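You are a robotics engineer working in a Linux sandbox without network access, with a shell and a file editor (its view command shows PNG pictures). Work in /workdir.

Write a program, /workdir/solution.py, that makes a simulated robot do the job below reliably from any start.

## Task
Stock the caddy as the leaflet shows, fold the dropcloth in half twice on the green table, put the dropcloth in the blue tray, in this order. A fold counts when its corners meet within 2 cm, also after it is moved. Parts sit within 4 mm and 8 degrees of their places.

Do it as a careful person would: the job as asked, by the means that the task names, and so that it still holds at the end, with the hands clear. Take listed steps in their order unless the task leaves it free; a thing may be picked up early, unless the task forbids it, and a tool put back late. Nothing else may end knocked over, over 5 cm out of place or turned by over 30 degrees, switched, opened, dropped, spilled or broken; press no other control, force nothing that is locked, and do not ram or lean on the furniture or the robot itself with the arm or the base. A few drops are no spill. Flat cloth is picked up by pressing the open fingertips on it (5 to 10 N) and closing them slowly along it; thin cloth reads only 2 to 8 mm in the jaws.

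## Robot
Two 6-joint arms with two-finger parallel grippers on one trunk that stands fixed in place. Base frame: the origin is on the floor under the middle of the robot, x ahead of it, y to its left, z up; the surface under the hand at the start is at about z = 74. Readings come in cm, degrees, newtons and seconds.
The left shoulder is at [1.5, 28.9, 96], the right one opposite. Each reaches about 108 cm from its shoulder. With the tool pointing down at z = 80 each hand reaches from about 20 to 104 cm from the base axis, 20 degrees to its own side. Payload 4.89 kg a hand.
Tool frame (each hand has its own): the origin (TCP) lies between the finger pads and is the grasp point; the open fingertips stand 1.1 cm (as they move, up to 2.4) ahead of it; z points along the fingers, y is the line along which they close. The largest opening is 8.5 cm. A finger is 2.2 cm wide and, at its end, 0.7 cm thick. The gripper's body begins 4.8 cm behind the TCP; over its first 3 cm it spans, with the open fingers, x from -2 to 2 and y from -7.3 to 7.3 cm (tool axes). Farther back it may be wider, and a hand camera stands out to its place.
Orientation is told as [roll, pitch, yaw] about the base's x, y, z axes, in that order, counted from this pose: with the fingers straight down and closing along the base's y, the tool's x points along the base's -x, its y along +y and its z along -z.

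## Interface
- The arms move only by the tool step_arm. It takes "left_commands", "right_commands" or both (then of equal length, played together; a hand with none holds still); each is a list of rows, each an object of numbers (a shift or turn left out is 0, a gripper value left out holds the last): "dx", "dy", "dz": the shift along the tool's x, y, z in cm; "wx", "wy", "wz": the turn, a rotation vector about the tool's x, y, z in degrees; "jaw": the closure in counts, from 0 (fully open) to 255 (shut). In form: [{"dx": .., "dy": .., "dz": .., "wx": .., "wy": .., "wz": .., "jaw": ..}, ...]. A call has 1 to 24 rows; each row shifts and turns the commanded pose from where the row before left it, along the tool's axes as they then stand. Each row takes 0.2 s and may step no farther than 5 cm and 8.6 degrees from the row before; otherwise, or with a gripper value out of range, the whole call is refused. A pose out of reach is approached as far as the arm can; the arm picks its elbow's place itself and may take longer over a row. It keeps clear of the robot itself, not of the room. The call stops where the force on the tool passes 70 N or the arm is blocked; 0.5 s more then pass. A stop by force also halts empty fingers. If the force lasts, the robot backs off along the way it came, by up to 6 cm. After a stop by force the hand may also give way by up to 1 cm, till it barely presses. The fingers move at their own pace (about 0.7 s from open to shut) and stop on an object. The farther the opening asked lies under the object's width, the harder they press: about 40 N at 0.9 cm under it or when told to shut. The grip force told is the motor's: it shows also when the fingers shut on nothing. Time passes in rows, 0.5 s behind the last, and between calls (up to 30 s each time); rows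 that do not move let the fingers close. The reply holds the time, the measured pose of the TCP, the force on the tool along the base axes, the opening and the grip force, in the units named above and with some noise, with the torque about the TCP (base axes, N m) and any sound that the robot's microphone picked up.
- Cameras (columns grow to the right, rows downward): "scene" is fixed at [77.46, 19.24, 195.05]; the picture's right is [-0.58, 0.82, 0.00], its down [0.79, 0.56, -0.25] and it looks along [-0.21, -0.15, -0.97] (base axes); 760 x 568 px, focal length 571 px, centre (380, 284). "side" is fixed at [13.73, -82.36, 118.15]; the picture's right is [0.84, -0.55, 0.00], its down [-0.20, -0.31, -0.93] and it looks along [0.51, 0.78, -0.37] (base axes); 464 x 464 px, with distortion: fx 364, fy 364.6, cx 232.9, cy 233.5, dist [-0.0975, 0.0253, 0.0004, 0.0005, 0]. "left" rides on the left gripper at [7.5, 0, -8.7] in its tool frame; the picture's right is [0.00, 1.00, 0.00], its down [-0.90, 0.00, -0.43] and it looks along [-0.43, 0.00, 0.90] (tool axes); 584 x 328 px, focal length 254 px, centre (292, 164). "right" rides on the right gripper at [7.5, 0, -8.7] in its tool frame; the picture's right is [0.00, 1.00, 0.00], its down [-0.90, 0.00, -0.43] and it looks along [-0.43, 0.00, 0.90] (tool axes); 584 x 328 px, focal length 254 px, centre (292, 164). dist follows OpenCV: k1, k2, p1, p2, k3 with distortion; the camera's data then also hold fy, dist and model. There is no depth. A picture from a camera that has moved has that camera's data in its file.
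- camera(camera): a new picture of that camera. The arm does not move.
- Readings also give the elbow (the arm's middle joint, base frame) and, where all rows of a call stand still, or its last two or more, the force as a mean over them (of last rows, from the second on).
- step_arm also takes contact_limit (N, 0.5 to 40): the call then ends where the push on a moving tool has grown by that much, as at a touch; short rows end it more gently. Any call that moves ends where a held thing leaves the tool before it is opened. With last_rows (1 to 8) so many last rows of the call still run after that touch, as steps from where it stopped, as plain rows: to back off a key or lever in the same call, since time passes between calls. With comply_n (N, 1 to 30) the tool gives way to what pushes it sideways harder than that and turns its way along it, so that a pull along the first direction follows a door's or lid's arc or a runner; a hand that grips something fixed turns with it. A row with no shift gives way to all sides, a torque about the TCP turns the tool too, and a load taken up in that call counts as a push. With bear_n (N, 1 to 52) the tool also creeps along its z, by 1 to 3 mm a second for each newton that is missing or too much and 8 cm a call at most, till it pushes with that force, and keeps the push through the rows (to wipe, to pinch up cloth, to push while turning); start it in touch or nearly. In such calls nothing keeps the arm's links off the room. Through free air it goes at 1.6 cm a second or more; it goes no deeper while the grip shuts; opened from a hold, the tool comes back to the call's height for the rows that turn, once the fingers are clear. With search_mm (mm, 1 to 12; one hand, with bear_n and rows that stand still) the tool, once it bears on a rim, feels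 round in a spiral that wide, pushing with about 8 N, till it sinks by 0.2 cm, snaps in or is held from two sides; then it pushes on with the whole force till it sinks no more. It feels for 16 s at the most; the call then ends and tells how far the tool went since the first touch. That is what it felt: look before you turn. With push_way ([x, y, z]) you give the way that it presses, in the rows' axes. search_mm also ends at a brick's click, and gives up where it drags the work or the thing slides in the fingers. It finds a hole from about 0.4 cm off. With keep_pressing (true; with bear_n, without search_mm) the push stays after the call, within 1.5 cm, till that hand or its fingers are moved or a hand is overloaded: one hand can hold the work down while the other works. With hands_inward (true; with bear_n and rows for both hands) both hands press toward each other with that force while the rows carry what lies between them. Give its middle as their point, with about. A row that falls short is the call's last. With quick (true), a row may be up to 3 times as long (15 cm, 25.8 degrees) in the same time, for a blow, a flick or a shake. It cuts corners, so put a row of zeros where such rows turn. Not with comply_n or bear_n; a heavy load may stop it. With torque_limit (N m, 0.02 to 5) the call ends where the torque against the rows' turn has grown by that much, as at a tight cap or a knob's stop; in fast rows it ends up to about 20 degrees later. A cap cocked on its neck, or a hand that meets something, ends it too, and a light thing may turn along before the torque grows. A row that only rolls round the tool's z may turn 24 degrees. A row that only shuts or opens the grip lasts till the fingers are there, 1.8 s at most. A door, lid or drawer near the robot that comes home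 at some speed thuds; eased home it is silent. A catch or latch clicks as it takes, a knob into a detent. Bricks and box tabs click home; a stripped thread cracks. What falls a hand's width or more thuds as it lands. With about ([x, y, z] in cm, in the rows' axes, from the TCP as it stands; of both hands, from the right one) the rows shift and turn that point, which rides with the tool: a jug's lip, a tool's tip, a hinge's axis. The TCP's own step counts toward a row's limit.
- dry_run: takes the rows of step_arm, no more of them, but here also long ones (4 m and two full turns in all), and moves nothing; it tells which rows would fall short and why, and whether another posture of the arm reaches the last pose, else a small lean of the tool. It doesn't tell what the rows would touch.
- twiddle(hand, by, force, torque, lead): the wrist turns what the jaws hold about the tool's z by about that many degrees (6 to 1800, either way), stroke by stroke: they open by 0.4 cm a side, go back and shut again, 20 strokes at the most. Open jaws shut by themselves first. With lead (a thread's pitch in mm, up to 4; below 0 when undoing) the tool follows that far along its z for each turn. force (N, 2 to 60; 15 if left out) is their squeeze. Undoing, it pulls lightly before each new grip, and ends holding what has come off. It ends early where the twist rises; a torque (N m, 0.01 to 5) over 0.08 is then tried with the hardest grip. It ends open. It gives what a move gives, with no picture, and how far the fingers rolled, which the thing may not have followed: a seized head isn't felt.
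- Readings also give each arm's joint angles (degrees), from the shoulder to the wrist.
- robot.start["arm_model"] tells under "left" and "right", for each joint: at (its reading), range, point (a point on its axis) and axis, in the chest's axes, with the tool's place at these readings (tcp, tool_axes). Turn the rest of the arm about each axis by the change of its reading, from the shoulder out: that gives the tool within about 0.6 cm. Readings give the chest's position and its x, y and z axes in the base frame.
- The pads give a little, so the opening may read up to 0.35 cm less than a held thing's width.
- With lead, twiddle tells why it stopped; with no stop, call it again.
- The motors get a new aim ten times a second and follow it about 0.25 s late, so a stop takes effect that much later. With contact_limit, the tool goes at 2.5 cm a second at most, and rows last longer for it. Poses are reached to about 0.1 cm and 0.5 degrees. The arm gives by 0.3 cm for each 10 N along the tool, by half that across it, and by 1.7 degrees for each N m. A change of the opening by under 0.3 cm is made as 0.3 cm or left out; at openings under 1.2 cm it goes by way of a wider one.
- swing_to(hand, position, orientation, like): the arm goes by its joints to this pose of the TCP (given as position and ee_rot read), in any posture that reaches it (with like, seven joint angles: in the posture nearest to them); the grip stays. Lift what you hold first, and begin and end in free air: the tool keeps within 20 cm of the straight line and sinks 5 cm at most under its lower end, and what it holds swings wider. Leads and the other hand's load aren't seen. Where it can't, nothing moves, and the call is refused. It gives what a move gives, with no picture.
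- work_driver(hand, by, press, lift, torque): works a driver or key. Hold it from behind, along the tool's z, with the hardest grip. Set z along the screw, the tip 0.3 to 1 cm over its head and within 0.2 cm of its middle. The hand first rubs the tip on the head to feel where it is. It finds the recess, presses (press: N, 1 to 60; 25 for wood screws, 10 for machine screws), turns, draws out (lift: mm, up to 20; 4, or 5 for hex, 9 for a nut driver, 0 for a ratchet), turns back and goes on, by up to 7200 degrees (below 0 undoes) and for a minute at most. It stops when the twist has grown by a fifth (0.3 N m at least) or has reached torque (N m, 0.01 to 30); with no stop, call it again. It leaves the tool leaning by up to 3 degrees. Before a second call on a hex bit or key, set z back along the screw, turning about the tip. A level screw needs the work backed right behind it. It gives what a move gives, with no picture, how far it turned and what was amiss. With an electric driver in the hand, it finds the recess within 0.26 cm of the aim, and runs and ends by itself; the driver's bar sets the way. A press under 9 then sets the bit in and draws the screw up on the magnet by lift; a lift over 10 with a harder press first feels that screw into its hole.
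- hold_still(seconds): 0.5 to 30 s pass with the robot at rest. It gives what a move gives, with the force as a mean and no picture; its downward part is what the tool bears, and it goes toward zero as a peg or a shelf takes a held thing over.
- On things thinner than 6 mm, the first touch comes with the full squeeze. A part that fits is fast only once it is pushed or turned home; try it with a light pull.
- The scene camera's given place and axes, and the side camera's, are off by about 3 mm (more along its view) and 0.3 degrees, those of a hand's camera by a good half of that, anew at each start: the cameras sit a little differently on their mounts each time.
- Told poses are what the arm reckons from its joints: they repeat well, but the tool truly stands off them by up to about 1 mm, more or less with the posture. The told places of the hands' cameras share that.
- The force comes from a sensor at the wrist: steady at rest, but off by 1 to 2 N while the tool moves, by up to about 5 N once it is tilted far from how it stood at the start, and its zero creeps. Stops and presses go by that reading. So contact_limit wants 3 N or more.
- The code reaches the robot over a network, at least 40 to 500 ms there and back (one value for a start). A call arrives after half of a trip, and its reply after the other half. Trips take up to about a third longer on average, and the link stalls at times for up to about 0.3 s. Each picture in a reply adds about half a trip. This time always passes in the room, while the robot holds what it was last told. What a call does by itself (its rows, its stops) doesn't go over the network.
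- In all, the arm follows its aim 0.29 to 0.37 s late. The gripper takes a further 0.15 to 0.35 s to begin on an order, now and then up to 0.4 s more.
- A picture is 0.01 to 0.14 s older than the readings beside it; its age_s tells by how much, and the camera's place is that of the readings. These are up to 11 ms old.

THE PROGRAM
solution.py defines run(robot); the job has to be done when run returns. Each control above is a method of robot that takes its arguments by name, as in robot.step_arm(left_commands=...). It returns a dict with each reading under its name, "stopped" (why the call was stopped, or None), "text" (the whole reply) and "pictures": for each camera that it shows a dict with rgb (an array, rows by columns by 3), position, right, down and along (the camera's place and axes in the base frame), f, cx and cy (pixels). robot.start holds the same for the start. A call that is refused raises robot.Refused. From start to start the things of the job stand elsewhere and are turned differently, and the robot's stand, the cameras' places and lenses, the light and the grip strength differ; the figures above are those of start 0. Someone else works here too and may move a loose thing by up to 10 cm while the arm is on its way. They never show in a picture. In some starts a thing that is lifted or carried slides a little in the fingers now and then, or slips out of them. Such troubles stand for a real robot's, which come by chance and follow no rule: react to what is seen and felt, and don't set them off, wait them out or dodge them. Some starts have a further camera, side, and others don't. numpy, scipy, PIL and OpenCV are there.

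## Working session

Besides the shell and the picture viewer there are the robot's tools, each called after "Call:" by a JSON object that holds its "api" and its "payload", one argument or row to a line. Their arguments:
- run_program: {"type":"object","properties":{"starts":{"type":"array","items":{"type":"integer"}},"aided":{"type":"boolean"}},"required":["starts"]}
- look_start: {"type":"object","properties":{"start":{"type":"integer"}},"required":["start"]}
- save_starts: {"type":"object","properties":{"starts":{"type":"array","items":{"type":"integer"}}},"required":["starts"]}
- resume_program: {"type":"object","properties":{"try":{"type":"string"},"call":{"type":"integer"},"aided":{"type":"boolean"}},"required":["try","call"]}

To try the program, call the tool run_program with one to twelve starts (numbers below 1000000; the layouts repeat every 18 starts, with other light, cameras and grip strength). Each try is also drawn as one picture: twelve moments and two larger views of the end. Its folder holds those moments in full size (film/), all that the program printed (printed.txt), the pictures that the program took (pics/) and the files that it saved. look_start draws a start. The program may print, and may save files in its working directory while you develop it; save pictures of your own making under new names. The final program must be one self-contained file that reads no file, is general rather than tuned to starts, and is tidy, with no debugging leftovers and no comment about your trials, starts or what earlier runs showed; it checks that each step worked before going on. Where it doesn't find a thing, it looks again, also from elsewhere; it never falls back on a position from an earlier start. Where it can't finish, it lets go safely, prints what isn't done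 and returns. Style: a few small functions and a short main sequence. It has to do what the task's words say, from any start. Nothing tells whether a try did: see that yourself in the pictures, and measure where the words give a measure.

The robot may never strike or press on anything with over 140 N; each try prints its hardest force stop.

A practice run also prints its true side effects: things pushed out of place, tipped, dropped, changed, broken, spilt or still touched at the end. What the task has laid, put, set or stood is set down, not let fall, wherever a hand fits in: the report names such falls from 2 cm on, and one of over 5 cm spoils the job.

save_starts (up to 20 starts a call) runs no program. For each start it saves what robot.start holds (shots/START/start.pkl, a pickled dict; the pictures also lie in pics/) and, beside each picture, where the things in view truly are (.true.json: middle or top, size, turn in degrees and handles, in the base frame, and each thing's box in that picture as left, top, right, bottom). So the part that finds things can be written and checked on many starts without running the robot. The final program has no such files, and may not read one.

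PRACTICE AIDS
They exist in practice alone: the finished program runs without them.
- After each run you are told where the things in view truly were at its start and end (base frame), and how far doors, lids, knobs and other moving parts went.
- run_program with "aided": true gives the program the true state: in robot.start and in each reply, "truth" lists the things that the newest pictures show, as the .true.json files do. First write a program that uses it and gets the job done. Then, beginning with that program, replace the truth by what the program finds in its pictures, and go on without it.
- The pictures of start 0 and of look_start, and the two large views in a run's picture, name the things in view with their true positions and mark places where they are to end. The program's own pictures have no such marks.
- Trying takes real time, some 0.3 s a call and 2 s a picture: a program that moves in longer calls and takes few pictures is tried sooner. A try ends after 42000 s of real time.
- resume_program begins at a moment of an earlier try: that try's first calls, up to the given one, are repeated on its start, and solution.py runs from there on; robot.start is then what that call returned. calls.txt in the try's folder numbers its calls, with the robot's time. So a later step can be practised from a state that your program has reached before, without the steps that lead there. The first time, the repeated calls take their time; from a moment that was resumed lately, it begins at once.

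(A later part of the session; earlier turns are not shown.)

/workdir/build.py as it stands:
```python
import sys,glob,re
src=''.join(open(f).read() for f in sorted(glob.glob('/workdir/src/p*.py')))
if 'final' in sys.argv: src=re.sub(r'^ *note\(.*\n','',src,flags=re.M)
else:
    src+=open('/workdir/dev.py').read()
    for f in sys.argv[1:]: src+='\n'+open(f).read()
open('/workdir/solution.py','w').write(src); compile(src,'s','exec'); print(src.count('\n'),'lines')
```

```bash
cd /workdir; cat src/p4_stock.py src/p9_main.py
```

```text
# ---------------------------------------------------------------- stocking the caddy

CARRY = TABLE + 12.5
Grasp = namedtuple("Grasp", "tool hover over exit")


class Part:
    """A part, its seat in the caddy's frame, and the height at which it meets that seat."""

    def __init__(self, name, shape, colour, seat, rim, rivals=()):
        self.name, self.shape, self.tint, self.rivals = name, shape, colour, rivals
        self.seat, self.rim = vec(*seat), rim
        self.pose, self.held, self.seated = None, None, False


def leaflet_parts(patches):
    """The parts in the leaflet's order; each pot belongs in the well behind the patch of its colour."""
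    white = patches[norm(patches[:, :2]).argmin()]
    return [Part("sanding block", BLOCK, white + (0.03, -0.02, -1.1), SLOT, CADDY_TOP),
            Part("tape roll", TAPE, white + (-0.49, 0.49, -0.4), HUB, TABLE + 2.4),
            Part("filler bottle", BOTTLE, white + (0.62, -0.85, -0.7), HUB, TABLE + 2.4),
            *(Part("roller sleeve", SLEEVE, white + (0.03, -0.58, -0.4), peg, TABLE + 6) for peg in PEGS),
            *(Part("sample pot", POT, patch, (WELL_X, y), CADDY_TOP, patches) for patch, y in zip(patches, WELLS_Y))]


def solid_of(shape, pose):
    radius = shape.radius + 0.07 * (shape is POT)
    return Solid(pose.place[:2], heading(pose.axes[:, 0]), vec(*shape.half), radius,
                 pose.place[2], pose.place[2] + shape.height)


class Bench:
    """Where the caddy, the parts and the furniture were last seen."""

    def __init__(self, caddy, corner, shelf, parts):
        self.caddy, self.corner, self.shelf, self.parts = caddy, corner, shelf, parts

    def in_caddy(self, xy, z):
        return Pose(placed(vec(*xy, z), self.caddy[:2], self.caddy[2]), spin(self.caddy[2]))

    def caddy_solids(self):
        blocks = [((0, 0), (9.2, 13), 0, CADDY_FLOOR), ((-5.4, 0), (3.8, 13), 0, CADDY_TOP),
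                  (SLOT, (5.2, 1.9), 0, CADDY_TOP), *((peg, (0, 0), 0.35, TABLE + 6) for peg in PEGS)]
        return [Solid(self.in_caddy(xy, 0).place[:2], self.caddy[2], vec(*half), radius, TABLE, top)
                for xy, half, radius, top in blocks]

    def part_solids(self, without=None):
        poses = [(part, self.in_caddy(part.seat, CADDY_FLOOR) if part.seated else part.pose) for part in self.parts]
        return [solid_of(part.shape, pose) for part, pose in poses if pose and part is not without]

    def furniture(self):
        """The table, and the leaflet's stand with its shelf, legs and sloping board."""
        return [Solid(self.corner + (35, 63), 0, vec(35, 63), 0, 0, TABLE),
                Solid(self.shelf + (10, 0), 0, vec(10, 22.4), 0, SHELF_TOP - 1.8, SHELF_TOP),
                Solid(self.shelf + (12.5, 0), 0, vec(10, 20), 0, TABLE, SHELF_TOP),
                Solid(self.shelf + (11, 0), 0, vec(10, 21.5), 0, SHELF_TOP, SHELF_TOP + 27, 0.72)]

    def solids(self, without=None):
        return self.furniture() + self.caddy_solids() + self.part_solids(without)


def survey_views(arms, caddy):
    """Pictures that together cover the table around the caddy."""
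    rise(arms, RIGHT)
    eyes = ((2, 4, 38, 18), (4, 25, 40, 15), (18, 22, 40, 10), (18, 4, 40, 10), (22, -9, 35, 12))
    return [arms.view(RIGHT, vec(caddy[:2] + (x, y), TABLE + z), 0, pitch, 1.5) for x, y, z, pitch in eyes]


def rise(arms, hand, height=CARRY + 6):
    if arms.aim[hand].place[2] < height - 0.5:
        arms.move(hand, at_height(arms.aim[hand], height), step=3)


def study_bench(arms):
    """Find the caddy, calibrate the right camera on it, then find the furniture and the parts."""
    for eye in ((42, -35), (58, -35), (45, -10), (35, -55), (45, 15)):
        first = arms.view(RIGHT, vec(*eye, TABLE + 48), width=1.5)
        caddy = find_caddy([first], vec(*eye) + (8, 0), (28, 32))
        if caddy is not None:
            break
    else:
        raise Setback("the caddy was not found")
    views = ((-3, -4, 30, 70, 15), (-3, 4, 30, -70, 15), (-5, 0, 34, 0, 20))
    close = [arms.view(RIGHT, vec(caddy[:2] + (x, y), TABLE + z), yaw, pitch) for x, y, z, yaw, pitch in views]
    wide = survey_views(arms, caddy)
    caddy, arms.camera_error[RIGHT] = calibrate([first, wide[0], *close], caddy)
    pictures = [picture.correct(arms.camera_error[RIGHT]) for picture in [first, *close, *wide]]
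    bench = Bench(caddy, *find_furniture(pictures, caddy), leaflet_parts(patch_tints(close[-1], caddy)))
    note("bench", bench.caddy, bench.corner - caddy[:2], bench.shelf - caddy[:2])
    find_parts(pictures, bench)
    return bench


def find_parts(pictures, bench):
    """Note where each part that is not yet seated stands."""
    low, high = bench.corner - 1, vec(bench.shelf[0] + 2, bench.caddy[1] + 45)
    for part in bench.parts:
        part.pose = None
    for part in bench.parts:
        if not part.seated:
            others = bench.part_solids()
            found = find_standing(pictures, part, (low + high) / 2, (high - low) / 2, 0.2)
            part.pose = next((pose for pose in found if gap(pose.place + (0, 0, 2), others) > 1), None)


def survey(arms, bench):
    pictures = survey_views(arms, bench.caddy)
    locate_caddy(pictures[0], bench, bench.part_solids())
    find_parts(pictures, bench)


def locate_caddy(picture, bench, solids):
    caddy, quality = fit_caddy([picture], bench.caddy, solids)
    note("caddy", caddy, quality)
    if quality < 0.6:
        caddy = find_caddy([picture], bench.caddy[:2], (13, 13))
    if caddy is None:
        raise Setback("the caddy is not where it was")
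    bench.caddy = caddy


def locate_part(arms, part):
    """Measure a part from close above."""
    if part.pose is None:
        raise Setback("it was not found")
    rise(arms, RIGHT)
    picture = arms.view(RIGHT, vec(part.pose.place[:2] - (8, 0), CARRY + 14), 0, 0, part.shape.width + 1.4)
    found = find_standing([picture], part, part.pose.place[:2], (1.5, 1.5), 0.1)
    if not found:
        raise Setback("it is no longer where it was")
    part.pose = found[0]


def grasp_poses(shape, pose):
    """Tool poses that would hold a standing part, each with a cost for being awkward."""
    yaws, offsets, rolls = range(-120, 121, 15), (0,), (0,)
    if shape is BLOCK:
        yaws = [wrap(heading(pose.axes[:, 0]) + flip) for flip in (0, 180)]
        offsets, rolls = (0, -1.5, 1.5, -3, 3, -3.8, 3.8), (0, -7, 7)
    sides = (-4.38, 4.38) if shape is TAPE else (0,)
    pitches = (0, -15, 15, -30, 30, -45, 45, -60, 60)
    for yaw, pitch, roll, offset, side, share in product(yaws, pitches, rolls, offsets, sides, (1, 0.7)):
        axes = tool_axes(yaw, pitch, roll)
        pad = pose.place + placed(vec(offset, side, shape.height - shape.depth * share + 1), (0, 0), yaw)
        cost = abs(yaw) / 400 + abs(offset) / 15 + abs(pitch) / 50 + 0.5 * bool(pitch or roll) + 0.7 * (1 - share)
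        yield cost, Pose(pad - axes[:, 2] * (fingertip(shape.width) - 1), axes)


def check_grasp(bench, part, tool):
    """The way to and from a grasp, and the least room that the hand and the part have on it."""
    shape, solids = part.shape, bench.solids(part)
    hand = spread_out(tool, hand_points(shape.width + 1.4))
    body = hand[(hand - tool.place) @ tool.axes[:, 2] < -5]
    back = -6 * tool.axes[:, 2]
    over = back + (0, 0, max(0, CARRY + 1.5 - hand[:, 2].min() - back[2]))
    room = min(gap(hand + vec(0, 0, 0), solids).min(), gap(body, [solid_of(shape, part.pose)]).min(),
               *(gap(hand + back + (over - back) * share, solids).min() for share in (0, 0.3, 0.6)))
    rim = spread_out(part.pose, shape.top[:, 0])
    overlap = rim[:, 0].max() - bench.shelf[0] + 1.2 if rim[:, 1].min() < bench.shelf[1] + 23.5 else 0
    exits = [vec(0, 0, 0.4)]
    if overlap > 0:
        exits = [vec(-overlap, overlap * slant, 0.4) for slant in (0, -0.6, 0.6, -1.2, 1.2, -2, 2)]
    both = np.concatenate([hand, rim])
    rooms = [min(gap(both + way + (0, 0, lift), solids).min() for lift in (0, 3, 6)) for way in exits]
    best = int(np.argmax(np.minimum(rooms, 0.8)))
    return min(room, rooms[best]), Grasp(tool, shifted(tool, back), shifted(tool, over), exits[best])


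def plan_grasp(arms, bench, part):
    """The least awkward grasp that has room and is in reach, or None."""
    rated = []
    for cost, tool in sorted(grasp_poses(part.shape, part.pose), key=lambda entry: entry[0]):
        if len(rated) > 6 and max(entry[0] for entry in rated) > 1.1 - cost:
            break
        room, grasp = check_grasp(bench, part, tool)
        if room > 0.25:
            rated.append((min(room, 1.1) - cost, room, grasp))
    for _, room, grasp in sorted(rated, key=lambda entry: -entry[0])[:25]:
        if arms.reaches({RIGHT: [grasp.over, grasp.hover, grasp.tool, shifted(grasp.tool, grasp.exit + (0, 0, 12.5))]}):
            note("grasp", part.name, room, grasp.tool.place, grasp.tool.axes[:, 2], heading(-grasp.tool.axes[:, 0]), grasp.exit)
            return grasp
    return None


def holds(arms, part):
    return abs(arms.width(RIGHT) - part.shape.width) < 0.4 and arms.squeeze(RIGHT) > 4


def pick_up(arms, part, grasp):
    """Take a part and lift it over the others; its pose in the tool frame goes into part.held."""
    shape = part.shape
    arms.move(RIGHT, grasp.over, width=shape.width + 1.4)
    if arms.feel(RIGHT, grasp.hover, grasp.tool):
        guesses = [shifted(part.pose, vec(shift, 0)) for shift in around(0.4)]
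        pose, quality = best_fit([arms.look(RIGHT)], shape, guesses, STANDING)
        note("before closing", pose.place - part.pose.place, quality)
        if quality > FAIR_FIT - 0.1 and norm(pose.place - part.pose.place) < 0.6:
            arms.grip([RIGHT], shape.width - (0.4 if shape is TAPE else 0.7))
    if not holds(arms, part):
        arms.grip([RIGHT], shape.width + 1.4)
        arms.move(RIGHT, grasp.hover, grasp.over, step=1.5)
        raise Setback("the fingers did not get hold of it")
    part.held, part.pose = relative(grasp.tool, part.pose), None
    out = shifted(grasp.tool, grasp.exit)
    up = shifted(out, (0, 0, CARRY - TABLE - grasp.exit[2]))
    arms.move(RIGHT, out, out, up, up, step=(0.8, 1, 3, 1))


def carrying(held, pose):
    """The tool pose that brings a held part to this pose."""
    return compose(pose, relative(held, Pose(np.zeros(3), np.eye(3))))


def plan_release(arms, bench, part, spot, turns):
    """Of the part's possible turns at a spot, the one that leaves the hand most room; None if there is none."""
    hand, solids, rated = hand_points(part.shape.width + 0.8), bench.solids(part), []
    for angle in turns:
        tool = carrying(part.held, Pose(spot.place, spot.axes @ spin(angle)))
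        room = gap(spread_out(tool, hand), solids).min()
        if room > 0.05:
            rated.append((min(room, 0.7) - abs(wrap(heading(tool.axes[:, 1]) - 90)) / 100, angle, tool))
    for _, angle, tool in sorted(rated, key=lambda entry: -entry[0])[:12]:
        if arms.reaches({RIGHT: [shifted(tool, (0, 0, CARRY - spot.place[2])), tool]}):
            return angle
    return None


def measure_held(arms, bench, part):
    """Measure the part in the fingers and the caddy under it in one picture."""
    if not holds(arms, part):
        raise Setback("it slipped out of the fingers")
    picture = arms.look(RIGHT)
    held, quality = find_in_hand(picture, part.shape, part.held)
    note("held", held.place - part.held.place, turn_between(part.held.axes, held.axes), quality)
    if quality > FAIR_FIT:
        part.held = held
    locate_caddy(picture, bench, bench.part_solids() + [solid_of(part.shape, compose(picture.tool, part.held))])


def insert(arms, bench, part):
    """Lower the held part into its seat; tells whether it went in."""
    turns = (0, 180) if part.shape is BLOCK else range(0, 360, 5)
    angle = plan_release(arms, bench, part, bench.in_caddy(part.seat, CADDY_FLOOR), turns)
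    if angle is None:
        return False

    def tool(xy, z):
        spot = bench.in_caddy(xy, z)
        return carrying(part.held, Pose(spot.place, spot.axes @ spin(angle)))

    for shift in [vec(0, 0), *around(0.14)[:5]]:
        arms.move(RIGHT, tool((WELL_X, part.seat[1]), CARRY), step=4)
        measure_held(arms, bench, part)
        above, start = tool(part.seat + shift, CARRY), tool(part.seat + shift, part.rim + 0.7)
        arms.move(RIGHT, above, above, start, step=2.5)
        error = vec((compose(arms.pose(RIGHT), part.held).place - compose(start, part.held).place)[:2], 0)
        end = shifted(tool(part.seat + shift, CADDY_FLOOR - 0.1), -error)
        arms.feel(RIGHT, shifted(start, -error), end, limit=5, step=0.3)
        foot = compose(arms.pose(RIGHT), part.held).place[2]
        note("insert", part.name, shift, error, foot)
        if holds(arms, part) and foot < (part.rim + 0.35 if part.shape is TAPE else CADDY_FLOOR + 0.5):
            return True
        arms.move(RIGHT, above, above, step=2)
    return False


def let_go(arms, part):
    arms.grip([RIGHT], part.shape.width + 0.8)
    part.held = None
    clear = shifted(arms.aim[RIGHT], -6 * arms.aim[RIGHT].axes[:, 2])
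    arms.move(RIGHT, clear, at_height(clear, max(clear.place[2], CARRY + 6)), step=(2, 3))


def set_aside(arms, bench, part):
    """Stand the held part on the roomiest free spot of the table."""
    spots = level_grid(bench.caddy[:2] + (13, 12), (14, 18), TABLE + 2, 2).reshape(-1, 3)
    shelf = Solid(bench.shelf + (7, 0), 0, vec(10, 24), 0, TABLE, SHELF_TOP)
    cloth_side = Solid(bench.caddy[:2] + (0, 56), 0, vec(60, 30), 0, TABLE, SHELF_TOP)
    room = gap(spots, bench.caddy_solids()[1:] + bench.part_solids(part) + [shelf, cloth_side]
               + [bench.caddy_solids()[0]._replace(top=SHELF_TOP)])
    for index in np.argsort(-room)[:6]:
        spot = Pose(vec(spots[index, :2], TABLE), np.eye(3))
        angle = plan_release(arms, bench, part, spot, (0, 180) if part.shape is BLOCK else range(0, 360, 15))
        if angle is not None:
            down = carrying(part.held, Pose(spot.place, spin(angle)))
            above = shifted(down, (0, 0, CARRY - TABLE))
            arms.move(RIGHT, at_height(arms.aim[RIGHT], max(arms.aim[RIGHT].place[2], above.place[2])), above, above,
                      shifted(down, (0, 0, 2.5)), step=3)
            arms.feel(RIGHT, shifted(down, (0, 0, -0.3)), limit=4, step=0.3)
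            part.pose = Pose(spot.place, spin(angle))
            return let_go(arms, part)
    raise Unfinished(f"there is no room to put the {part.name} down")


def is_seated(pictures, bench, part):
    seat = bench.in_caddy(part.seat, CADDY_FLOOR)
    pose, quality = fit_part(pictures, part.shape, seat, (0.3, 0.3, 0.2, 1, 1, 2), bench.part_solids(part))
    note("seated?", part.name, pose.place - seat.place, quality)
    return quality > 0.42 and norm(pose.place - seat.place) < 0.7


def make_room(arms, bench, part):
    """Move the nearest loose neighbour of a part out of the way."""
    others = [other for other in bench.parts if other.pose and other is not part]
    for other in sorted(others, key=lambda other: norm(other.pose.place - part.pose.place))[:2]:
        locate_part(arms, other)
        grasp = plan_grasp(arms, bench, other)
        if grasp:
            pick_up(arms, other, grasp)
            return set_aside(arms, bench, other)
    raise Setback("there is no room to take hold of it")


def advance(arms, bench, part):
    """Bring a part into its seat, or at least a step nearer to that."""
    locate_part(arms, part)
    grasp = plan_grasp(arms, bench, part)
    if grasp is None:
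        return make_room(arms, bench, part)
    pick_up(arms, part, grasp)
    if grasp.tool.axes[2, 2] > -0.999 or not insert(arms, bench, part):
        return set_aside(arms, bench, part)
    let_go(arms, part)
    part.seated = is_seated([arms.look(RIGHT)], bench, part)


def recover(arms, bench):
    """After a setback: put down what is held and look the table over again."""
    for part in bench.parts:
        if part.held and holds(arms, part):
            set_aside(arms, bench, part)
        part.held = None
    survey(arms, bench)


def stock_caddy(arms, bench):
    for part in bench.parts:
        for _ in range(7):
            try:
                advance(arms, bench, part)
            except Setback as setback:
                print(f"{part.name}: {setback}")
                recover(arms, bench)
            if part.seated:
                break
        else:
            raise Unfinished(f"the {part.name} is not in the caddy")


# ---------------------------------------------------------------- the job

def run(robot):
    arms = Arms(robot)
    arms.move(LEFT, Pose(vec(45, 45, 108), tool_axes()))
    bench = study_bench(arms)
    stock_caddy(arms, bench)
```

```bash
cd /workdir; python3 build.py
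```

```text
968 lines
```

Call:
{"api": "run_program", "payload": {
  "starts": [18,22,34,25],
  "aided": true
}}

```text
start 18: the program ran to its end; ended at 268 s after 264 calls; force stops 0; side effects: none; picture: runs/009_start18/film.png
truly, at the start (base frame, cm): sage sample pot middle [59.9, -31.9, 76.9], turned -70.0 degrees; brick sample pot middle [48.3, -10.2, 76.9], turned 37.0 degrees; slate sample pot middle [58.0, -43.5, 76.9], turned -97.0 degrees; trim sample pot middle [60.4, -16.9, 76.9], turned -137.0 degrees; mini roller sleeve middle [73.2, -24.8, 79.0], turned -162.0 degrees; mini roller sleeve middle [66.7, -29.7, 79.0], turned 116.0 degrees; painter tape roll middle [73.8, -6.6, 75.8], turned 66.0 degrees; wall filler bottle middle [74.0, -31.1, 79.0], turned -97.0 degrees; sanding block middle [69.6, -43.8, 77.3], turned -82.0 degrees; dropcloth middle [63.3, 17.7, 76.4], its own corners [[59.6, 22.5, 74.1], [62.1, 4.3, 76.0], [65.2, 19.8, 81.4], [68.7, 32.1, 74.1]], 18% lying open; blue tray top [59.7, 51.0, 74.4], turned -71.0 degrees; leaflet middle [90.2, -25.0, 97.3], turned -90.0 degrees; paint caddy middle [44.0, -28.0, 77.0], turned -90.0 degrees
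truly, at the end (base frame, cm): sage sample pot middle [39.4, -18.4, 77.8], turned -70.0 degrees; brick sample pot middle [39.4, -24.9, 77.8], turned 134.0 degrees; slate sample pot middle [39.4, -31.2, 77.8], turned -137.0 degrees; trim sample pot middle [39.4, -37.6, 77.8], turned -176.0 degrees; mini roller sleeve middle [50.8, -18.2, 79.9], turned -163.0 degrees; mini roller sleeve middle [45.0, -18.1, 79.9], turned 115.0 degrees; painter tape roll middle [48.1, -27.9, 76.7], turned 28.0 degrees; wall filler bottle middle [47.9, -28.0, 79.9], turned -66.0 degrees; sanding block middle [47.8, -38.1, 78.2], turned -90.0 degrees; dropcloth middle [63.3, 17.7, 76.4], its own corners [[59.6, 22.5, 74.1], [62.1, 4.3, 76.0], [65.2, 19.8, 81.4], [68.7, 32.1, 74.1]], 18% lying open; blue tray top [59.7, 51.0, 74.4], turned -71.0 degrees; paint caddy middle [44.0, -28.0, 77.0], turned -90.0 degrees; blue tray middle [59.7, 51.0, 76.0], turned -71.0 degrees

start 22: the program ran to its end; ended at 497 s after 346 calls; force stops 0; side effects: none; picture: runs/009_start22/film.png
truly, at the start (base frame, cm): sage sample pot middle [55.9, -41.2, 76.9], turned 38.0 degrees; brick sample pot middle [55.1, -27.1, 76.9], turned -128.0 degrees; slate sample pot middle [45.4, -47.2, 76.9], turned -136.0 degrees; trim sample pot middle [50.7, -0.5, 77.0], turned 97.0 degrees; mini roller sleeve middle [53.3, -18.8, 79.0], turned 82.0 degrees; mini roller sleeve middle [65.1, -37.8, 79.0], turned 99.0 degrees; painter tape roll middle [69.2, -6.0, 75.8], turned 137.0 degrees; wall filler bottle middle [71.3, -24.0, 79.0], turned -5.0 degrees; sanding block middle [72.5, -36.1, 77.3], turned -26.0 degrees; dropcloth middle [54.5, 12.5, 76.6], its own corners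 [[50.1, 16.3, 74.1], [51.8, 0.8, 74.0], [51.4, 13.8, 81.2], [55.1, 27.3, 74.1]], 15% lying open; green table top [60.5, 15.0, 74.0], turned -90.0 degrees; blue tray top [52.3, 53.8, 74.4], turned -92.0 degrees; leaflet middle [85.6, -24.9, 97.3], turned -90.0 degrees
truly, at the end (base frame, cm): sage sample pot middle [34.5, -18.4, 77.8], turned 39.0 degrees; brick sample pot middle [34.4, -24.8, 77.8], turned -88.0 degrees; slate sample pot middle [34.5, -31.2, 77.8], turned -175.0 degrees; trim sample pot middle [34.4, -37.5, 77.8], turned 58.0 degrees; mini roller sleeve middle [45.9, -18.1, 79.9], turned 82.0 degrees; mini roller sleeve middle [40.1, -18.1, 79.9], turned 101.0 degrees; painter tape roll middle [43.2, -27.9, 76.7], turned 99.0 degrees; wall filler bottle middle [43.0, -28.0, 79.9], turned -5.0 degrees; sanding block middle [43.0, -38.0, 78.2], turned -90.0 degrees; dropcloth middle [54.6, 12.5, 76.6], its own corners [[50.1, 16.3, 74.1], [51.8, 0.8, 74.1], [51.4, 13.9, 81.2], [55.1, 27.3, 74.1]], 15% lying open; green table top [60.5, 15.0, 74.0], turned -90.0 degrees; blue tray top [52.3, 53.8, 74.4], turned -92.0 degrees; paint caddy middle [39.1, -28.0, 77.0], turned -90.0 degrees; blue tray middle [52.3, 53.8, 76.0], turned -92.0 degrees
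sanding block: the fingers did not get hold of it

start 34: the program crashed; ended at 498 s after 438 calls; force stops 0; side effects: none; picture: runs/009_start34/film.png
truly, at the start (base frame, cm): sage sample pot middle [77.9, -35.4, 76.9], turned 81.0 degrees; brick sample pot middle [60.9, -20.0, 76.9], turned -135.0 degrees; slate sample pot middle [58.2, -53.2, 76.9], turned -73.0 degrees; trim sample pot middle [58.5, -34.0, 76.9], turned -88.0 degrees; mini roller sleeve middle [64.7, -33.6, 79.0], turned 10.0 degrees; mini roller sleeve middle [62.2, -44.2, 79.0], turned 53.0 degrees; painter tape roll middle [73.5, -19.2, 75.8], turned -45.0 degrees; wall filler bottle middle [72.3, -45.4, 79.0], turned -125.0 degrees; sanding block middle [74.5, -52.6, 77.3], turned -96.0 degrees; dropcloth middle [57.4, 9.1, 76.3], its own corners [[52.7, 13.0, 74.1], [60.1, -3.6, 75.5], [59.4, 13.4, 79.8], [61.6, 23.8, 74.1]], 18% lying open; green table top [65.5, 5.0, 74.0], turned -90.0 degrees; blue tray top [63.0, 45.2, 74.4], turned -84.0 degrees; paint caddy middle [44.0, -38.0, 77.0], turned -90.0 degrees; leaflet middle [90.2, -35.0, 97.3], turned -90.0 degrees; blue tray middle [63.0, 45.2, 76.0], turned -84.0 degrees
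truly, at the end (base frame, cm): sage sample pot middle [77.9, -35.4, 76.9], turned 81.0 degrees; brick sample pot middle [60.9, -20.0, 76.9], turned -135.0 degrees; slate sample pot middle [58.2, -53.2, 76.9], turned -73.0 degrees; trim sample pot middle [58.5, -34.0, 76.9], turned -88.0 degrees; mini roller sleeve middle [50.7, -28.2, 79.9], turned 10.0 degrees; mini roller sleeve middle [44.9, -28.2, 79.9], turned 51.0 degrees; painter tape roll middle [47.7, -38.1, 76.7], turned -4.0 degrees; wall filler bottle middle [47.8, -38.2, 79.9], turned -125.0 degrees; sanding block middle [47.5, -48.0, 78.2], turned -90.0 degrees; dropcloth middle [57.4, 9.1, 76.3], its own corners [[52.7, 13.0, 74.1], [60.1, -3.6, 75.5], [59.4, 13.4, 79.8], [61.6, 23.8, 74.1]], 18% lying open; green table top [65.5, 5.0, 74.0], turned -90.0 degrees; blue tray top [63.0, 45.2, 74.4], turned -84.0 degrees; leaflet middle [90.4, -35.0, 97.3], turned -90.0 degrees; blue tray middle [63.0, 45.2, 76.0], turned -84.0 degrees; paint caddy middle [43.8, -38.0, 77.0], turned -90.0 degrees
sample pot: the fingers did not get hold of it
sample pot: the fingers did not get hold of it
sample pot: the fingers did not get hold of it
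sample pot: the fingers did not get hold of it
sample pot: the fingers did not get hold of it
sample pot: the fingers did not get hold of it
sample pot: the fingers did not get hold of it
Traceback (most recent call last):
  File "solution.py", line 934, in run
    stock_caddy(arms, bench)
    ~~~~~~~~~~~^^^^^^^^^^^^^
  File "solution.py", line 925, in stock_caddy
    raise Unfinished(f"the {part.name} is not in the caddy")
<run_path>.Unfinished: the sample pot is not in the caddy

start 25: the program ran to its end; ended at 295 s after 303 calls; force stops 0; side effects: none; picture: runs/009_start25/film.png
truly, at the start (base frame, cm): sage sample pot middle [53.9, -34.7, 76.9], turned -87.0 degrees; brick sample pot middle [47.2, -5.5, 76.9], turned 149.0 degrees; slate sample pot middle [69.9, -31.8, 76.9], turned 130.0 degrees; trim sample pot middle [60.9, -41.5, 76.9], turned -78.0 degrees; mini roller sleeve middle [62.0, -32.3, 79.0], turned -13.0 degrees; mini roller sleeve middle [56.8, -49.6, 79.0], turned 111.0 degrees; painter tape roll middle [70.4, -16.1, 75.8], turned 178.0 degrees; wall filler bottle middle [54.9, -23.3, 79.0], turned 124.0 degrees; sanding block middle [69.8, -45.7, 77.3], turned -129.0 degrees; dropcloth middle [48.6, 9.1, 76.5], its own corners [[45.1, 13.0, 74.1], [47.5, -2.9, 77.7], [48.6, 14.0, 80.9], [53.8, 24.7, 74.1]], 16% lying open; green table top [60.5, 10.0, 74.0], turned -90.0 degrees; blue tray top [48.4, 49.4, 74.4], turned -73.0 degrees; leaflet middle [84.4, -30.8, 97.3], turned -90.0 degrees; paint caddy middle [39.0, -33.0, 77.0], turned -90.0 degrees; blue tray middle [48.4, 49.4, 76.0], turned -73.0 degrees
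truly, at the end (base frame, cm): sage sample pot middle [34.5, -23.5, 77.8], turned -87.0 degrees; brick sample pot middle [34.4, -29.9, 77.8], turned -174.0 degrees; slate sample pot middle [34.5, -36.2, 77.8], turned 170.0 degrees; trim sample pot middle [34.4, -42.6, 77.8], turned -38.0 degrees; mini roller sleeve middle [45.8, -23.3, 79.9], turned -15.0 degrees; mini roller sleeve middle [40.1, -23.3, 79.9], turned 110.0 degrees; painter tape roll middle [42.9, -33.1, 76.7], turned 172.0 degrees; wall filler bottle middle [42.9, -33.1, 79.9], turned 120.0 degrees; sanding block middle [42.9, -43.1, 78.2], turned -90.0 degrees; dropcloth middle [48.6, 9.1, 76.5], its own corners [[45.1, 13.0, 74.1], [47.6, -3.1, 77.6], [48.6, 14.0, 80.9], [53.8, 24.7, 74.1]], 16% lying open; green table top [60.5, 10.0, 74.0], turned -90.0 degrees; blue tray top [48.4, 49.4, 74.4], turned -73.0 degrees; paint caddy middle [39.0, -33.0, 77.0], turned -90.0 degrees; blue tray middle [48.4, 49.4, 76.0], turned -73.0 degrees
tape roll: stopped in row 5 (right hand): the held thing left the tool; the commanded pose is now the measured one
```

```bash
cd /workdir; grep -n "sample pot" runs/009_start34/log.txt | head -20; awk '/found sample pot/{c++} c>=5' runs/009_start34/log.txt | head -50 | cut -c1-220
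```

```text
28:found sample pot ((1.61 [ 77.86 -35.44]))
29:found sample pot ((1.76 [ 60.78 -20.03]))
30:found sample pot ((1.71 [ 58.13 -53.29]))
31:found sample pot ((1.72 [ 58.36 -34.06]) (0.74 [ 72.6  -45.86]) (0.58 [ 70.97 -20.62]))
172:found sample pot ((1.57 [ 77.81 -35.42]))
173:grasp sample pot 1.18 [ 77.81 -35.42  79.84] [ 0.  0. -1.] -0.00 [-0.31  0.    0.4 ]
178:PRINT sample pot: the fingers did not get hold of it
191:found sample pot ((1.65 [ 77.84 -35.42]))
192:found sample pot ((1.76 [ 60.78 -20.  ]))
193:found sample pot ((1.71 [ 58.1  -53.28]))
194:found sample pot ((1.77 [ 58.33 -34.06]) (0.68 [ 30.97 -23.81]))
197:found sample pot ((1.59 [ 77.81 -35.42]))
198:grasp sample pot 1.17 [ 77.81 -35.42  79.84] [ 0.  0. -1.] -0.00 [-0.32  0.    0.4 ]
203:PRINT sample pot: the fingers did not get hold of it
216:found sample pot ((1.70 [ 77.86 -35.43]))
217:found sample pot ((1.79 [ 60.78 -20.02]))
218:found sample pot ((1.73 [ 58.12 -53.3 ]))
219:found sample pot ((1.76 [ 58.35 -34.05]) (0.67 [ 30.66 -23.76]))
222:found sample pot ((1.57 [ 77.81 -35.42]))
223:grasp sample pot 1.18 [ 77.81 -35.42  79.84] [ 0.  0. -1.] -0.00 [-0.31  0.    0.4 ]
found sample pot ((1.57 [ 77.81 -35.42]))
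grasp sample pot 1.18 [ 77.81 -35.42  79.84] [ 0.  0. -1.] -0.00 [-0.31  0.    0.4 ]
  > pick_up r 1 [77.84, -35.31, 89.9] [0.1, 0.3, 0.4] F [-0.6, -0.5, -0.9] w 5.89 0.1 t 254.7 817 
  > pick_up r 24 [77.84, -35.33, 80.59] [0.0, -0.3, 0.3] F [-0.7, -0.4, -0.4] w 5.89 0.1 t 260.7 833 stopped in row 24 (right hand): the force on the tool changed by as much as was asked; the commanded pose now 
  > pick_up r 1 [77.83, -35.33, 80.6] [0.0, -0.2, 0.3] F [-0.9, -0.3, -0.7] w 5.89 0.0 t 261.7 837 
  > pick_up r 7 [77.79, -35.44, 89.99] [-0.1, 0.5, -0.2] F [-0.8, -0.4, -0.9] w 5.89 0.0 t 264.2 843 
PRINT sample pot: the fingers did not get hold of it
  > survey_views r 1 [77.84, -35.43, 92.56] [-0.1, 0.5, -0.2] F [-0.9, -0.2, -1.6] w 5.89 0.0 t 265.5 847 
  > survey_views r 7 [50.24, -34.08, 101.57] [0.0, 18.0, -0.2] F [0.3, -0.2, -0.5] w 1.52 0.0 t 268.3 853 
  snap 35 survey_views r
  > survey_views r 5 [52.72, -13.02, 103.49] [0.0, 15.4, 0.1] F [0.5, -0.8, -0.7] w 1.52 0.0 t 271.2 862 
  snap 36 survey_views r
  > survey_views r 4 [67.63, -16.03, 103.93] [0.0, 10.6, 0.1] F [-0.5, -0.3, -0.1] w 1.52 0.0 t 273.7 870 
  snap 37 survey_views r
  > survey_views r 5 [67.67, -34.01, 103.91] [0.1, 10.5, 0.1] F [-0.2, -0.2, -1.0] w 1.52 0.0 t 276.6 879 
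  snap 38 survey_views r
  > survey_views r 4 [71.27, -47.0, 98.64] [0.1, 12.3, 0.1] F [0.0, 0.4, -0.6] w 1.52 0.1 t 279.2 887 
  snap 39 survey_views r
caddy [ 43.73 -38.03  -0.46] 0.97
found sample pot ((1.65 [ 77.84 -35.42]))
found sample pot ((1.76 [ 60.78 -20.  ]))
found sample pot ((1.71 [ 58.1  -53.28]))
found sample pot ((1.77 [ 58.33 -34.06]) (0.68 [ 30.97 -23.81]))
  > locate_part r 4 [77.36, -35.45, 91.64] [0.1, 0.0, 0.1] F [0.0, -0.4, -1.0] w 5.89 0.0 t 284.4 903 
  snap 40 locate_part r
found sample pot ((1.59 [ 77.81 -35.42]))
grasp sample pot 1.17 [ 77.81 -35.42  79.84] [ 0.  0. -1.] -0.00 [-0.32  0.    0.4 ]
  > pick_up r 1 [77.85, -35.42, 89.97] [0.1, 0.0, 0.1] F [0.2, -0.8, -0.1] w 5.89 0.0 t 288.7 919 
  > pick_up r 24 [77.89, -35.4, 80.57] [0.1, -0.2, 0.1] F [-1.6, -0.3, -0.9] w 5.89 0.1 t 294.6 937 stopped in row 24 (right hand): the force on the tool changed by as much as was asked; the commanded pose now 
  > pick_up r 1 [77.88, -35.4, 80.58] [0.0, -0.1, 0.1] F [-1.8, 0.0, -1.1] w 5.89 0.0 t 295.8 941 
  > pick_up r 7 [77.74, -35.42, 89.95] [-0.3, 0.2, 0.1] F [0.2, -0.7, -1.4] w 5.89 0.1 t 298.3 948 
PRINT sample pot: the fingers did not get hold of it
  > survey_views r 1 [77.77, -35.39, 92.55] [-0.3, 0.2, 0.1] F [-1.2, -0.5, -1.3] w 5.89 0.0 t 299.6 952 
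  > survey_views r 7 [50.12, -33.95, 101.48] [-0.2, 17.8, 0.1] F [0.5, -0.6, 0.0] w 1.48 0.1 t 302.3 960 
  snap 41 survey_views r
  > survey_views r 5 [52.75, -13.05, 103.65] [-0.3, 15.5, -0.2] F [0.0, -0.2, -0.7] w 1.48 0.1 t 306.0 971 
  snap 42 survey_views r
  > survey_views r 4 [67.58, -15.96, 104.05] [-0.2, 10.4, -0.1] F [-0.3, -0.5, -1.4] w 1.48 0.0 t 309.4 981 
  snap 43 survey_views r
  > survey_views r 5 [67.58, -33.94, 104.13] [-0.2, 10.4, -0.1] F [0.1, -0.3, -0.2] w 1.48 0.1 t 312.3 991 
  snap 44 survey_views r
  > survey_views r 4 [71.17, -47.0, 98.97] [-0.2, 12.2, -0.2] F [-0.4, -0.4, -0.1] w 1.48 0.1 t 314.9 1000 
  snap 45 survey_views r
caddy [ 43.78 -38.03  -0.47] 0.97
found sample pot ((1.70 [ 77.86 -35.43]))
found sample pot ((1.79 [ 60.78 -20.02]))
found sample pot ((1.73 [ 58.12 -53.3 ]))
found sample pot ((1.76 [ 58.35 -34.05]) (0.67 [ 30.66 -23.76]))
  > locate_part r 4 [77.36, -35.5, 91.77] [-0.1, 0.3, -0.1] F [-1.0, -1.0, -0.9] w 5.89 0.1 t 320.1 1016 
  snap 46 locate_part r
```

```bash
cd /workdir; head -150 runs/009_start22/log.txt | cut -c1-200
```

```text
  > run l 7 [45.01, 45.05, 107.96] [-0.1, -0.1, 0.0] F [-0.3, 0.0, -0.6] w 8.51 0.2 t 2.5 9 
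  > study_bench r 6 [46.98, -35.05, 111.56] [-0.3, 14.7, -0.1] F [-0.2, 0.5, 0.0] w 1.47 0.1 t 5.0 17 
  snap 1 study_bench r
caddy found 0.86 [ 38.95 -27.7    0.15] 0.96
  > study_bench r 9 [37.62, -27.07, 93.56] [0.1, 15.3, 69.9] F [-0.5, 0.2, 0.0] w 1.47 0.0 t 9.9 36 
  snap 2 study_bench r
  > study_bench r 18 [37.61, -28.36, 93.58] [-0.2, 14.9, -70.3] F [-0.2, 0.8, 0.4] w 1.47 0.0 t 15.1 55 
  snap 3 study_bench r
  > study_bench r 9 [37.99, -27.67, 97.16] [-0.1, 19.9, -0.1] F [-0.3, 0.7, -0.4] w 1.52 0.0 t 18.6 67 
  snap 4 study_bench r
  > survey_views r 3 [45.39, -23.69, 101.32] [-0.2, 18.3, -0.1] F [-0.4, 0.7, 0.0] w 1.47 0.1 t 20.8 74 
  snap 5 survey_views r
  > survey_views r 5 [47.9, -2.62, 103.48] [-0.2, 15.0, -0.1] F [-1.0, 0.5, -0.3] w 1.47 0.0 t 23.6 84 
  snap 6 survey_views r
  > survey_views r 4 [62.88, -5.69, 103.99] [0.2, 10.3, -0.1] F [0.1, 0.4, -0.6] w 1.47 0.1 t 26.0 92 
  snap 7 survey_views r
  > survey_views r 5 [62.83, -23.71, 104.0] [0.4, 10.1, -0.1] F [-0.4, 0.5, 0.3] w 1.47 0.1 t 28.6 101 
  snap 8 survey_views r
  > survey_views r 4 [66.51, -36.69, 98.87] [0.1, 12.0, -0.2] F [-0.4, 0.5, 0.4] w 1.47 0.0 t 31.0 109 
  snap 9 survey_views r
calibrated [ 39.03 -27.92   0.03  -0.04   0.02   0.23   0.03  -0.17   0.09] 0.96
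bench [ 39.03 -27.92   0.03] [-13.4 -19.9] [36.37  3.  ]
found sanding block ((1.60 [ 72.57 -36.07]) (1.33 [ 73.16 -34.87]) (1.11 [ 73.94 -33.33]))
found tape roll ((1.83 [69.28 -5.88]))
found filler bottle ((1.70 [ 71.37 -23.91]))
found roller sleeve ((1.79 [ 53.3  -18.74]) (1.70 [ 65.2 -37.7]) (1.10 [ 71.38 -23.91]))
found roller sleeve ((1.79 [ 53.3  -18.74]) (1.70 [ 65.2 -37.7]) (1.10 [ 71.38 -23.91]))
found sample pot ((1.67 [ 55.94 -41.15]) (0.65 [68.7  -9.41]))
found sample pot ((1.75 [ 55.19 -27.03]))
found sample pot ((1.69 [ 45.46 -47.15]) (1.20 [ 45.46 -47.14]))
found sample pot ((1.63 [50.69 -0.43]) (0.89 [ 34.45 -30.99]) (0.57 [26.4   7.85]))
  > locate_part r 3 [72.07, -36.03, 91.75] [0.2, 0.0, -0.2] F [0.2, 0.1, 0.3] w 3.87 0.0 t 52.3 171 
  snap 10 locate_part r
found sanding block ((1.61 [ 72.46 -36.1 ]) (1.05 [ 72.63 -35.75]) (0.97 [ 72.13 -36.78]))
grasp sanding block 0.26 [ 70.42 -40.69  79.31] [ 0.27  0.83 -0.5 ] 64.12 [-1.21 -2.43  0.4 ]
  > pick_up r 12 [68.88, -45.59, 92.93] [6.8, -59.9, 64.2] F [0.6, -0.2, 0.8] w 3.87 0.0 t 82.0 246 
  > pick_up r 24 [68.92, -45.62, 82.29] [7.0, -59.8, 64.1] F [-0.1, -0.4, 0.0] w 3.87 0.0 t 87.8 256 
  > pick_up r 14 [70.33, -41.34, 79.75] [6.8, -59.9, 64.0] F [-0.4, 0.0, 0.0] w 3.87 0.1 t 91.4 263 stopped in row 14 (right hand): the force on the tool changed by as much as was asked; the commanded
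  > pick_up r 1 [70.34, -41.34, 79.75] [6.9, -59.9, 64.0] F [-0.6, -0.1, 0.3] w 3.87 0.1 t 92.4 265 
  > pick_up r 12 [68.85, -45.65, 92.78] [6.8, -59.8, 64.5] F [0.5, -0.6, -0.6] w 3.92 0.0 t 95.8 271 
PRINT sanding block: the fingers did not get hold of it
  > survey_views r 13 [45.41, -24.0, 101.32] [-0.2, 18.1, 0.0] F [-0.4, 0.7, -0.3] w 1.47 0.1 t 99.6 278 
  snap 11 survey_views r
  > survey_views r 5 [47.86, -3.06, 103.52] [0.0, 15.1, 0.4] F [-1.0, 0.6, -0.2] w 1.47 0.0 t 103.2 285 
  snap 12 survey_views r
  > survey_views r 4 [62.88, -5.87, 104.06] [0.1, 10.3, 0.1] F [-0.5, 0.9, -0.2] w 1.52 0.1 t 106.4 292 
  snap 13 survey_views r
  > survey_views r 5 [62.78, -23.89, 104.02] [0.2, 10.3, 0.1] F [-0.6, 0.5, 0.0] w 1.52 0.1 t 109.1 297 
  snap 14 survey_views r
  > survey_views r 4 [66.49, -36.76, 98.87] [-0.2, 12.0, -0.3] F [-0.6, 0.6, -0.2] w 1.47 0.0 t 112.3 306 
  snap 15 survey_views r
caddy [ 39.03 -27.92   0.04] 0.98
found sanding block ((1.60 [ 72.55 -36.06]) (1.09 [ 27.6  -23.59]) (1.04 [ 27.35 -15.88]))
found tape roll ((1.84 [69.28 -5.86]))
found filler bottle ((1.73 [ 71.36 -23.91]))
found roller sleeve ((1.79 [ 53.3  -18.73]) (1.71 [ 65.19 -37.69]) (0.94 [ 35.64 -24.56]))
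found roller sleeve ((1.79 [ 53.3  -18.73]) (1.71 [ 65.19 -37.69]) (0.94 [ 35.64 -24.56]))
found sample pot ((1.67 [ 55.93 -41.14]))
found sample pot ((1.74 [ 55.17 -27.03]))
found sample pot ((1.75 [ 45.44 -47.16]))
found sample pot ((1.57 [50.68 -0.43]) (1.20 [ 45.44 -47.16]) (0.67 [ 26.71 -22.75]))
  > locate_part r 3 [71.98, -36.08, 91.74] [0.2, -0.1, -0.3] F [0.0, 1.1, 0.2] w 3.92 0.0 t 130.7 364 
  snap 16 locate_part r
found sanding block ((1.65 [ 72.47 -36.09]) (1.03 [ 73.   -35.01]) (1.02 [ 72.17 -36.72]))
  > locate_part r 1 [71.98, -36.08, 92.5] [0.2, -0.2, -0.3] F [0.3, 0.3, 0.3] w 3.92 0.0 t 159.0 461 
  > locate_part r 2 [64.58, -37.71, 91.73] [0.2, -0.3, -0.3] F [0.0, 0.1, -0.2] w 4.93 0.1 t 160.6 466 
  snap 17 locate_part r
found roller sleeve ((1.75 [ 65.16 -37.68]))
grasp roller sleeve 3.11 [ 65.16 -37.68  82.74] [ 0.  0. -1.] -0.00 [0.  0.  0.4]
  > pick_up r 1 [65.07, -37.71, 90.16] [0.2, -0.1, -0.3] F [0.5, -0.2, 0.4] w 4.93 0.0 t 162.6 472 
  > pick_up r 18 [65.09, -37.71, 82.76] [0.2, -0.1, -0.3] F [-0.1, 0.3, 0.7] w 4.93 0.1 t 167.2 483 
  snap 18 pick_up r
before closing [-0.01 -0.    0.  ] 0.93
  > pick_up r 1 [65.09, -37.71, 82.78] [0.2, -0.1, -0.3] F [-0.2, 0.4, 0.8] w 3.43 25.6 t 169.8 492 
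  > pick_up r 8 [65.04, -37.69, 95.28] [0.2, -0.1, -0.3] F [0.2, 0.3, 0.2] w 3.43 25.9 t 172.4 501 
  > set_aside r 8 [63.93, -31.93, 85.25] [0.2, -0.2, 0.2] F [0.0, 0.3, -0.1] w 3.43 25.3 t 175.3 512 
  > set_aside r 10 [64.02, -31.93, 82.79] [0.2, -0.1, 0.2] F [-0.2, 0.7, 1.0] w 3.43 25.6 t 178.5 525 stopped in row 10 (right hand): the force on the tool changed by as much as was asked; the command
  > let_go r 1 [64.01, -31.92, 82.79] [0.2, -0.1, 0.2] F [-0.1, 0.9, 0.4] w 4.36 0.0 t 179.9 530 
  > let_go r 5 [63.98, -31.92, 92.52] [0.2, -0.1, 0.2] F [0.2, 0.2, -0.1] w 4.36 0.1 t 181.9 536 
  > locate_part r 3 [71.93, -36.08, 91.71] [-0.3, 0.1, -0.3] F [-0.1, 0.7, 0.1] w 3.96 0.1 t 183.8 541 
  snap 19 locate_part r
found sanding block ((1.64 [ 72.47 -36.09]) (1.46 [ 72.5  -36.05]) (1.03 [ 72.22 -36.62]))
grasp sanding block 1.20 [ 70.22 -40.33  79.6 ] [ 0.42  0.58 -0.7 ] 64.05 [-1.23  0.    0.4 ]
  > pick_up r 10 [67.56, -43.69, 90.67] [-7.2, -44.8, 64.0] F [0.9, -0.6, 0.2] w 3.96 0.0 t 206.4 619 
  > pick_up r 24 [69.01, -41.82, 81.45] [-7.2, -44.9, 64.1] F [0.1, -0.3, 0.6] w 3.96 0.0 t 213.1 635 
  > pick_up r 6 [70.08, -40.27, 79.62] [-7.2, -44.8, 64.0] F [0.4, -0.4, 0.3] w 3.96 0.2 t 215.1 640 
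  snap 20 pick_up r
before closing [0.09 0.17 0.01] 0.76
  > pick_up r 1 [70.08, -40.3, 79.66] [-7.2, -44.9, 64.0] F [0.3, -0.3, 3.3] w 2.53 32.8 t 217.6 649 
  > pick_up r 9 [68.82, -40.27, 92.09] [-7.2, -44.9, 64.0] F [0.3, -0.4, 0.1] w 2.49 31.6 t 220.4 658 
  > set_aside r 18 [51.16, -9.66, 82.12] [-7.4, -45.1, 0.4] F [1.1, -0.4, 0.1] w 2.49 32.2 t 225.3 674 
  > set_aside r 10 [51.2, -9.71, 79.66] [-7.4, -45.1, 0.4] F [1.1, -1.2, -0.2] w 2.49 32.4 t 228.4 685 stopped in row 10 (right hand): the force on the tool changed by as much as was asked; the comman
  > let_go r 1 [51.19, -9.7, 79.66] [-7.4, -45.1, -0.1] F [1.5, -1.1, -0.2] w 3.28 0.1 t 230.3 692 
  > let_go r 7 [46.97, -8.97, 92.55] [-7.3, -44.7, -0.1] F [1.2, -0.5, -0.6] w 3.28 0.0 t 232.8 697 
  > locate_part r 6 [55.47, -9.98, 91.66] [0.2, 0.1, -0.1] F [-0.3, 0.9, 0.4] w 3.87 0.2 t 235.2 704 
  snap 21 locate_part r
found sanding block ((1.72 [ 55.92 -10.39]) (1.45 [ 56.12 -10.41]))
grasp sanding block 1.19 [ 57.41 -10.55  80.02] [ 0.  0. -1.] -6.26 [0.  0.  0.4]
  > pick_up r 1 [57.37, -10.59, 90.24] [0.2, 0.2, -6.6] F [0.2, 1.0, 0.6] w 3.87 0.1 t 237.7 711 
  > pick_up r 24 [57.37, -10.56, 79.92] [0.2, 0.1, -6.5] F [0.0, 0.4, 0.4] w 3.87 0.0 t 243.5 725 
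  snap 22 pick_up r
before closing [ 0.06 -0.03 -0.  ] 0.93
  > pick_up r 1 [57.37, -10.55, 79.93] [0.2, 0.1, -6.5] F [-0.2, 0.1, 0.6] w 2.53 32.6 t 246.5 735 
  > pick_up r 8 [57.37, -10.58, 92.47] [0.2, 0.1, -6.5] F [0.1, 0.8, -0.2] w 2.53 31.6 t 249.1 743 
  > insert r 9 [35.82, -37.85, 92.43] [0.1, 0.4, -0.6] F [0.1, 0.1, -0.2] w 2.53 32.1 t 252.1 754 
  snap 23 measure_held r
held [-0.1   0.05 -0.06] [-0.17 -0.5  -0.13] 0.90
caddy [ 39.01 -27.89  -0.02] 0.96
  > insert r 9 [44.07, -37.91, 83.56] [0.5, 0.6, 0.0] F [0.1, 1.0, -0.1] w 2.53 32.1 t 255.4 766 
  > insert r 12 [44.47, -38.02, 80.87] [0.0, 0.6, 0.0] F [-0.1, 0.4, 0.9] w 2.53 32.5 t 259.2 779 stopped in row 12 (right hand): the force on the tool changed by as much as was asked; the commanded p
insert sanding block [0. 0.] [-0.2   0.08  0.  ] 74.93
  > let_go r 1 [44.47, -38.02, 80.86] [0.0, 0.6, 0.0] F [0.0, 0.5, 0.4] w 3.28 0.1 t 260.6 784 
  > let_go r 6 [44.44, -38.0, 92.48] [0.0, 0.6, 0.0] F [0.2, 0.4, -0.1] w 3.28 0.1 t 262.8 790 
  snap 24 advance r
seated? sanding block [ 0.15 -0.05 -0.07] 0.97
  > locate_part r 9 [68.72, -5.94, 91.63] [0.0, 0.2, 0.0] F [0.2, -0.6, 0.6] w 2.68 0.0 t 266.4 798 
  snap 25 locate_part r
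found tape roll ((1.79 [69.24 -5.91]))
grasp tape roll 1.20 [ 69.24 -10.29  78.37] [ 0.  0. -1.] -0.00 [-0.04  0.    0.4 ]
  > pick_up r 2 [69.15, -10.43, 90.42] [0.0, -0.1, 0.0] F [-0.4, 0.4, 0.6] w 2.68 0.1 t 268.7 805 
  > pick_up r 24 [69.21, -10.39, 80.04] [-0.1, -0.1, 0.0] F [-0.1, 0.8, 1.0] w 2.68 0.0 t 274.6 820 
  > pick_up r 4 [69.23, -10.41, 78.38] [-0.1, -0.1, 0.0] F [0.2, 0.4, 0.8] w 2.68 0.1 t 276.1 825 
  snap 26 pick_up r
before closing [-0.03  0.02  0.  ] 0.96
  > pick_up r 1 [69.23, -10.42, 78.37] [-0.1, -0.1, 0.0] F [0.1, 0.4, 0.8] w 1.23 16.5 t 278.1 833 
  > pick_up r 8 [69.18, -10.33, 90.83] [-0.1, -0.1, 0.0] F [-0.3, 0.7, -0.9] w 1.23 16.1 t 280.8 844 
  > insert r 11 [31.76, -31.51, 90.74] [-0.1, 0.0, -36.1] F [0.2, 0.4, -0.4] w 1.23 15.7 t 284.3 859 
  snap 27 measure_held r
held [ 0.01  0.07 -0.03] [0.02 0.09 0.01] 0.94
caddy [ 39.11 -27.91   0.15] 0.96
  > insert r 9 [40.47, -31.58, 81.43] [-0.1, 0.0, -36.1] F [-0.2, 0.6, -0.6] w 1.23 15.9 t 287.6 875 
  > insert r 9 [40.5, -31.51, 80.71] [0.3, 0.0, -36.1] F [-0.1, 0.1, -0.4] w 1.23 16.2 t 289.8 885 stopped in row 6 (right hand): the force on the tool changed by as much as was asked; the commanded p
insert tape roll [0. 0.] [-0.04 -0.09  0.  ] 76.40
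  > let_go r 1 [40.5, -31.49, 80.71] [-0.1, -0.3, -36.1] F [-0.4, 0.6, -0.3] w 2.0 0.1 t 291.2 892 
  > let_go r 5 [40.52, -31.46, 92.54] [0.0, -0.4, -36.1] F [0.0, 0.5, 0.1] w 2.0 0.0 t 293.2 898 
  snap 28 advance r
seated? tape roll [ 0.18  0.09 -0.05] 0.93
  > locate_part r 7 [70.87, -23.73, 91.62] [-0.3, 0.2, 0.1] F [-0.1, 0.5, -0.2] w 4.88 0.1 t 296.2 907 
  snap 29 locate_part r
found filler bottle ((1.62 [ 71.34 -23.91]))
grasp filler bottle 2.17 [ 71.34 -23.91  81.54] [ 0.  0. -1.] -0.00 [0.  0.  0.4]
  > pick_up r 1 [71.32, -23.87, 90.14] [0.1, 0.1, 0.2] F [0.0, 0.8, 0.9] w 4.88 0.1 t 298.3 914 
  > pick_up r 20 [71.32, -23.94, 81.49] [0.0, 0.1, 0.2] F [0.1, 0.3, 0.4] w 4.88 0.1 t 303.3 928 
  snap 30 pick_up r
before closing [ 0.02 -0.01  0.  ] 0.77
  > pick_up r 1 [71.33, -23.95, 81.52] [0.1, 0.0, 0.2] F [0.2, 0.2, 0.6] w 3.48 30.4 t 305.6 937 
  > pick_up r 8 [71.28, -23.96, 94.01] [0.0, 0.1, 0.2] F [0.3, 0.8, -1.2] w 3.48 30.3 t 308.4 950 
  > insert r 10 [34.53, -27.97, 93.88] [0.0, 0.0, 0.2] F [-0.1, 0.8, -1.0] w 3.48 30.2 t 311.8 964 
  snap 31 measure_held r
held [-0.07  0.06  0.01] [-0.06 -0.11 -0.  ] 0.80
```

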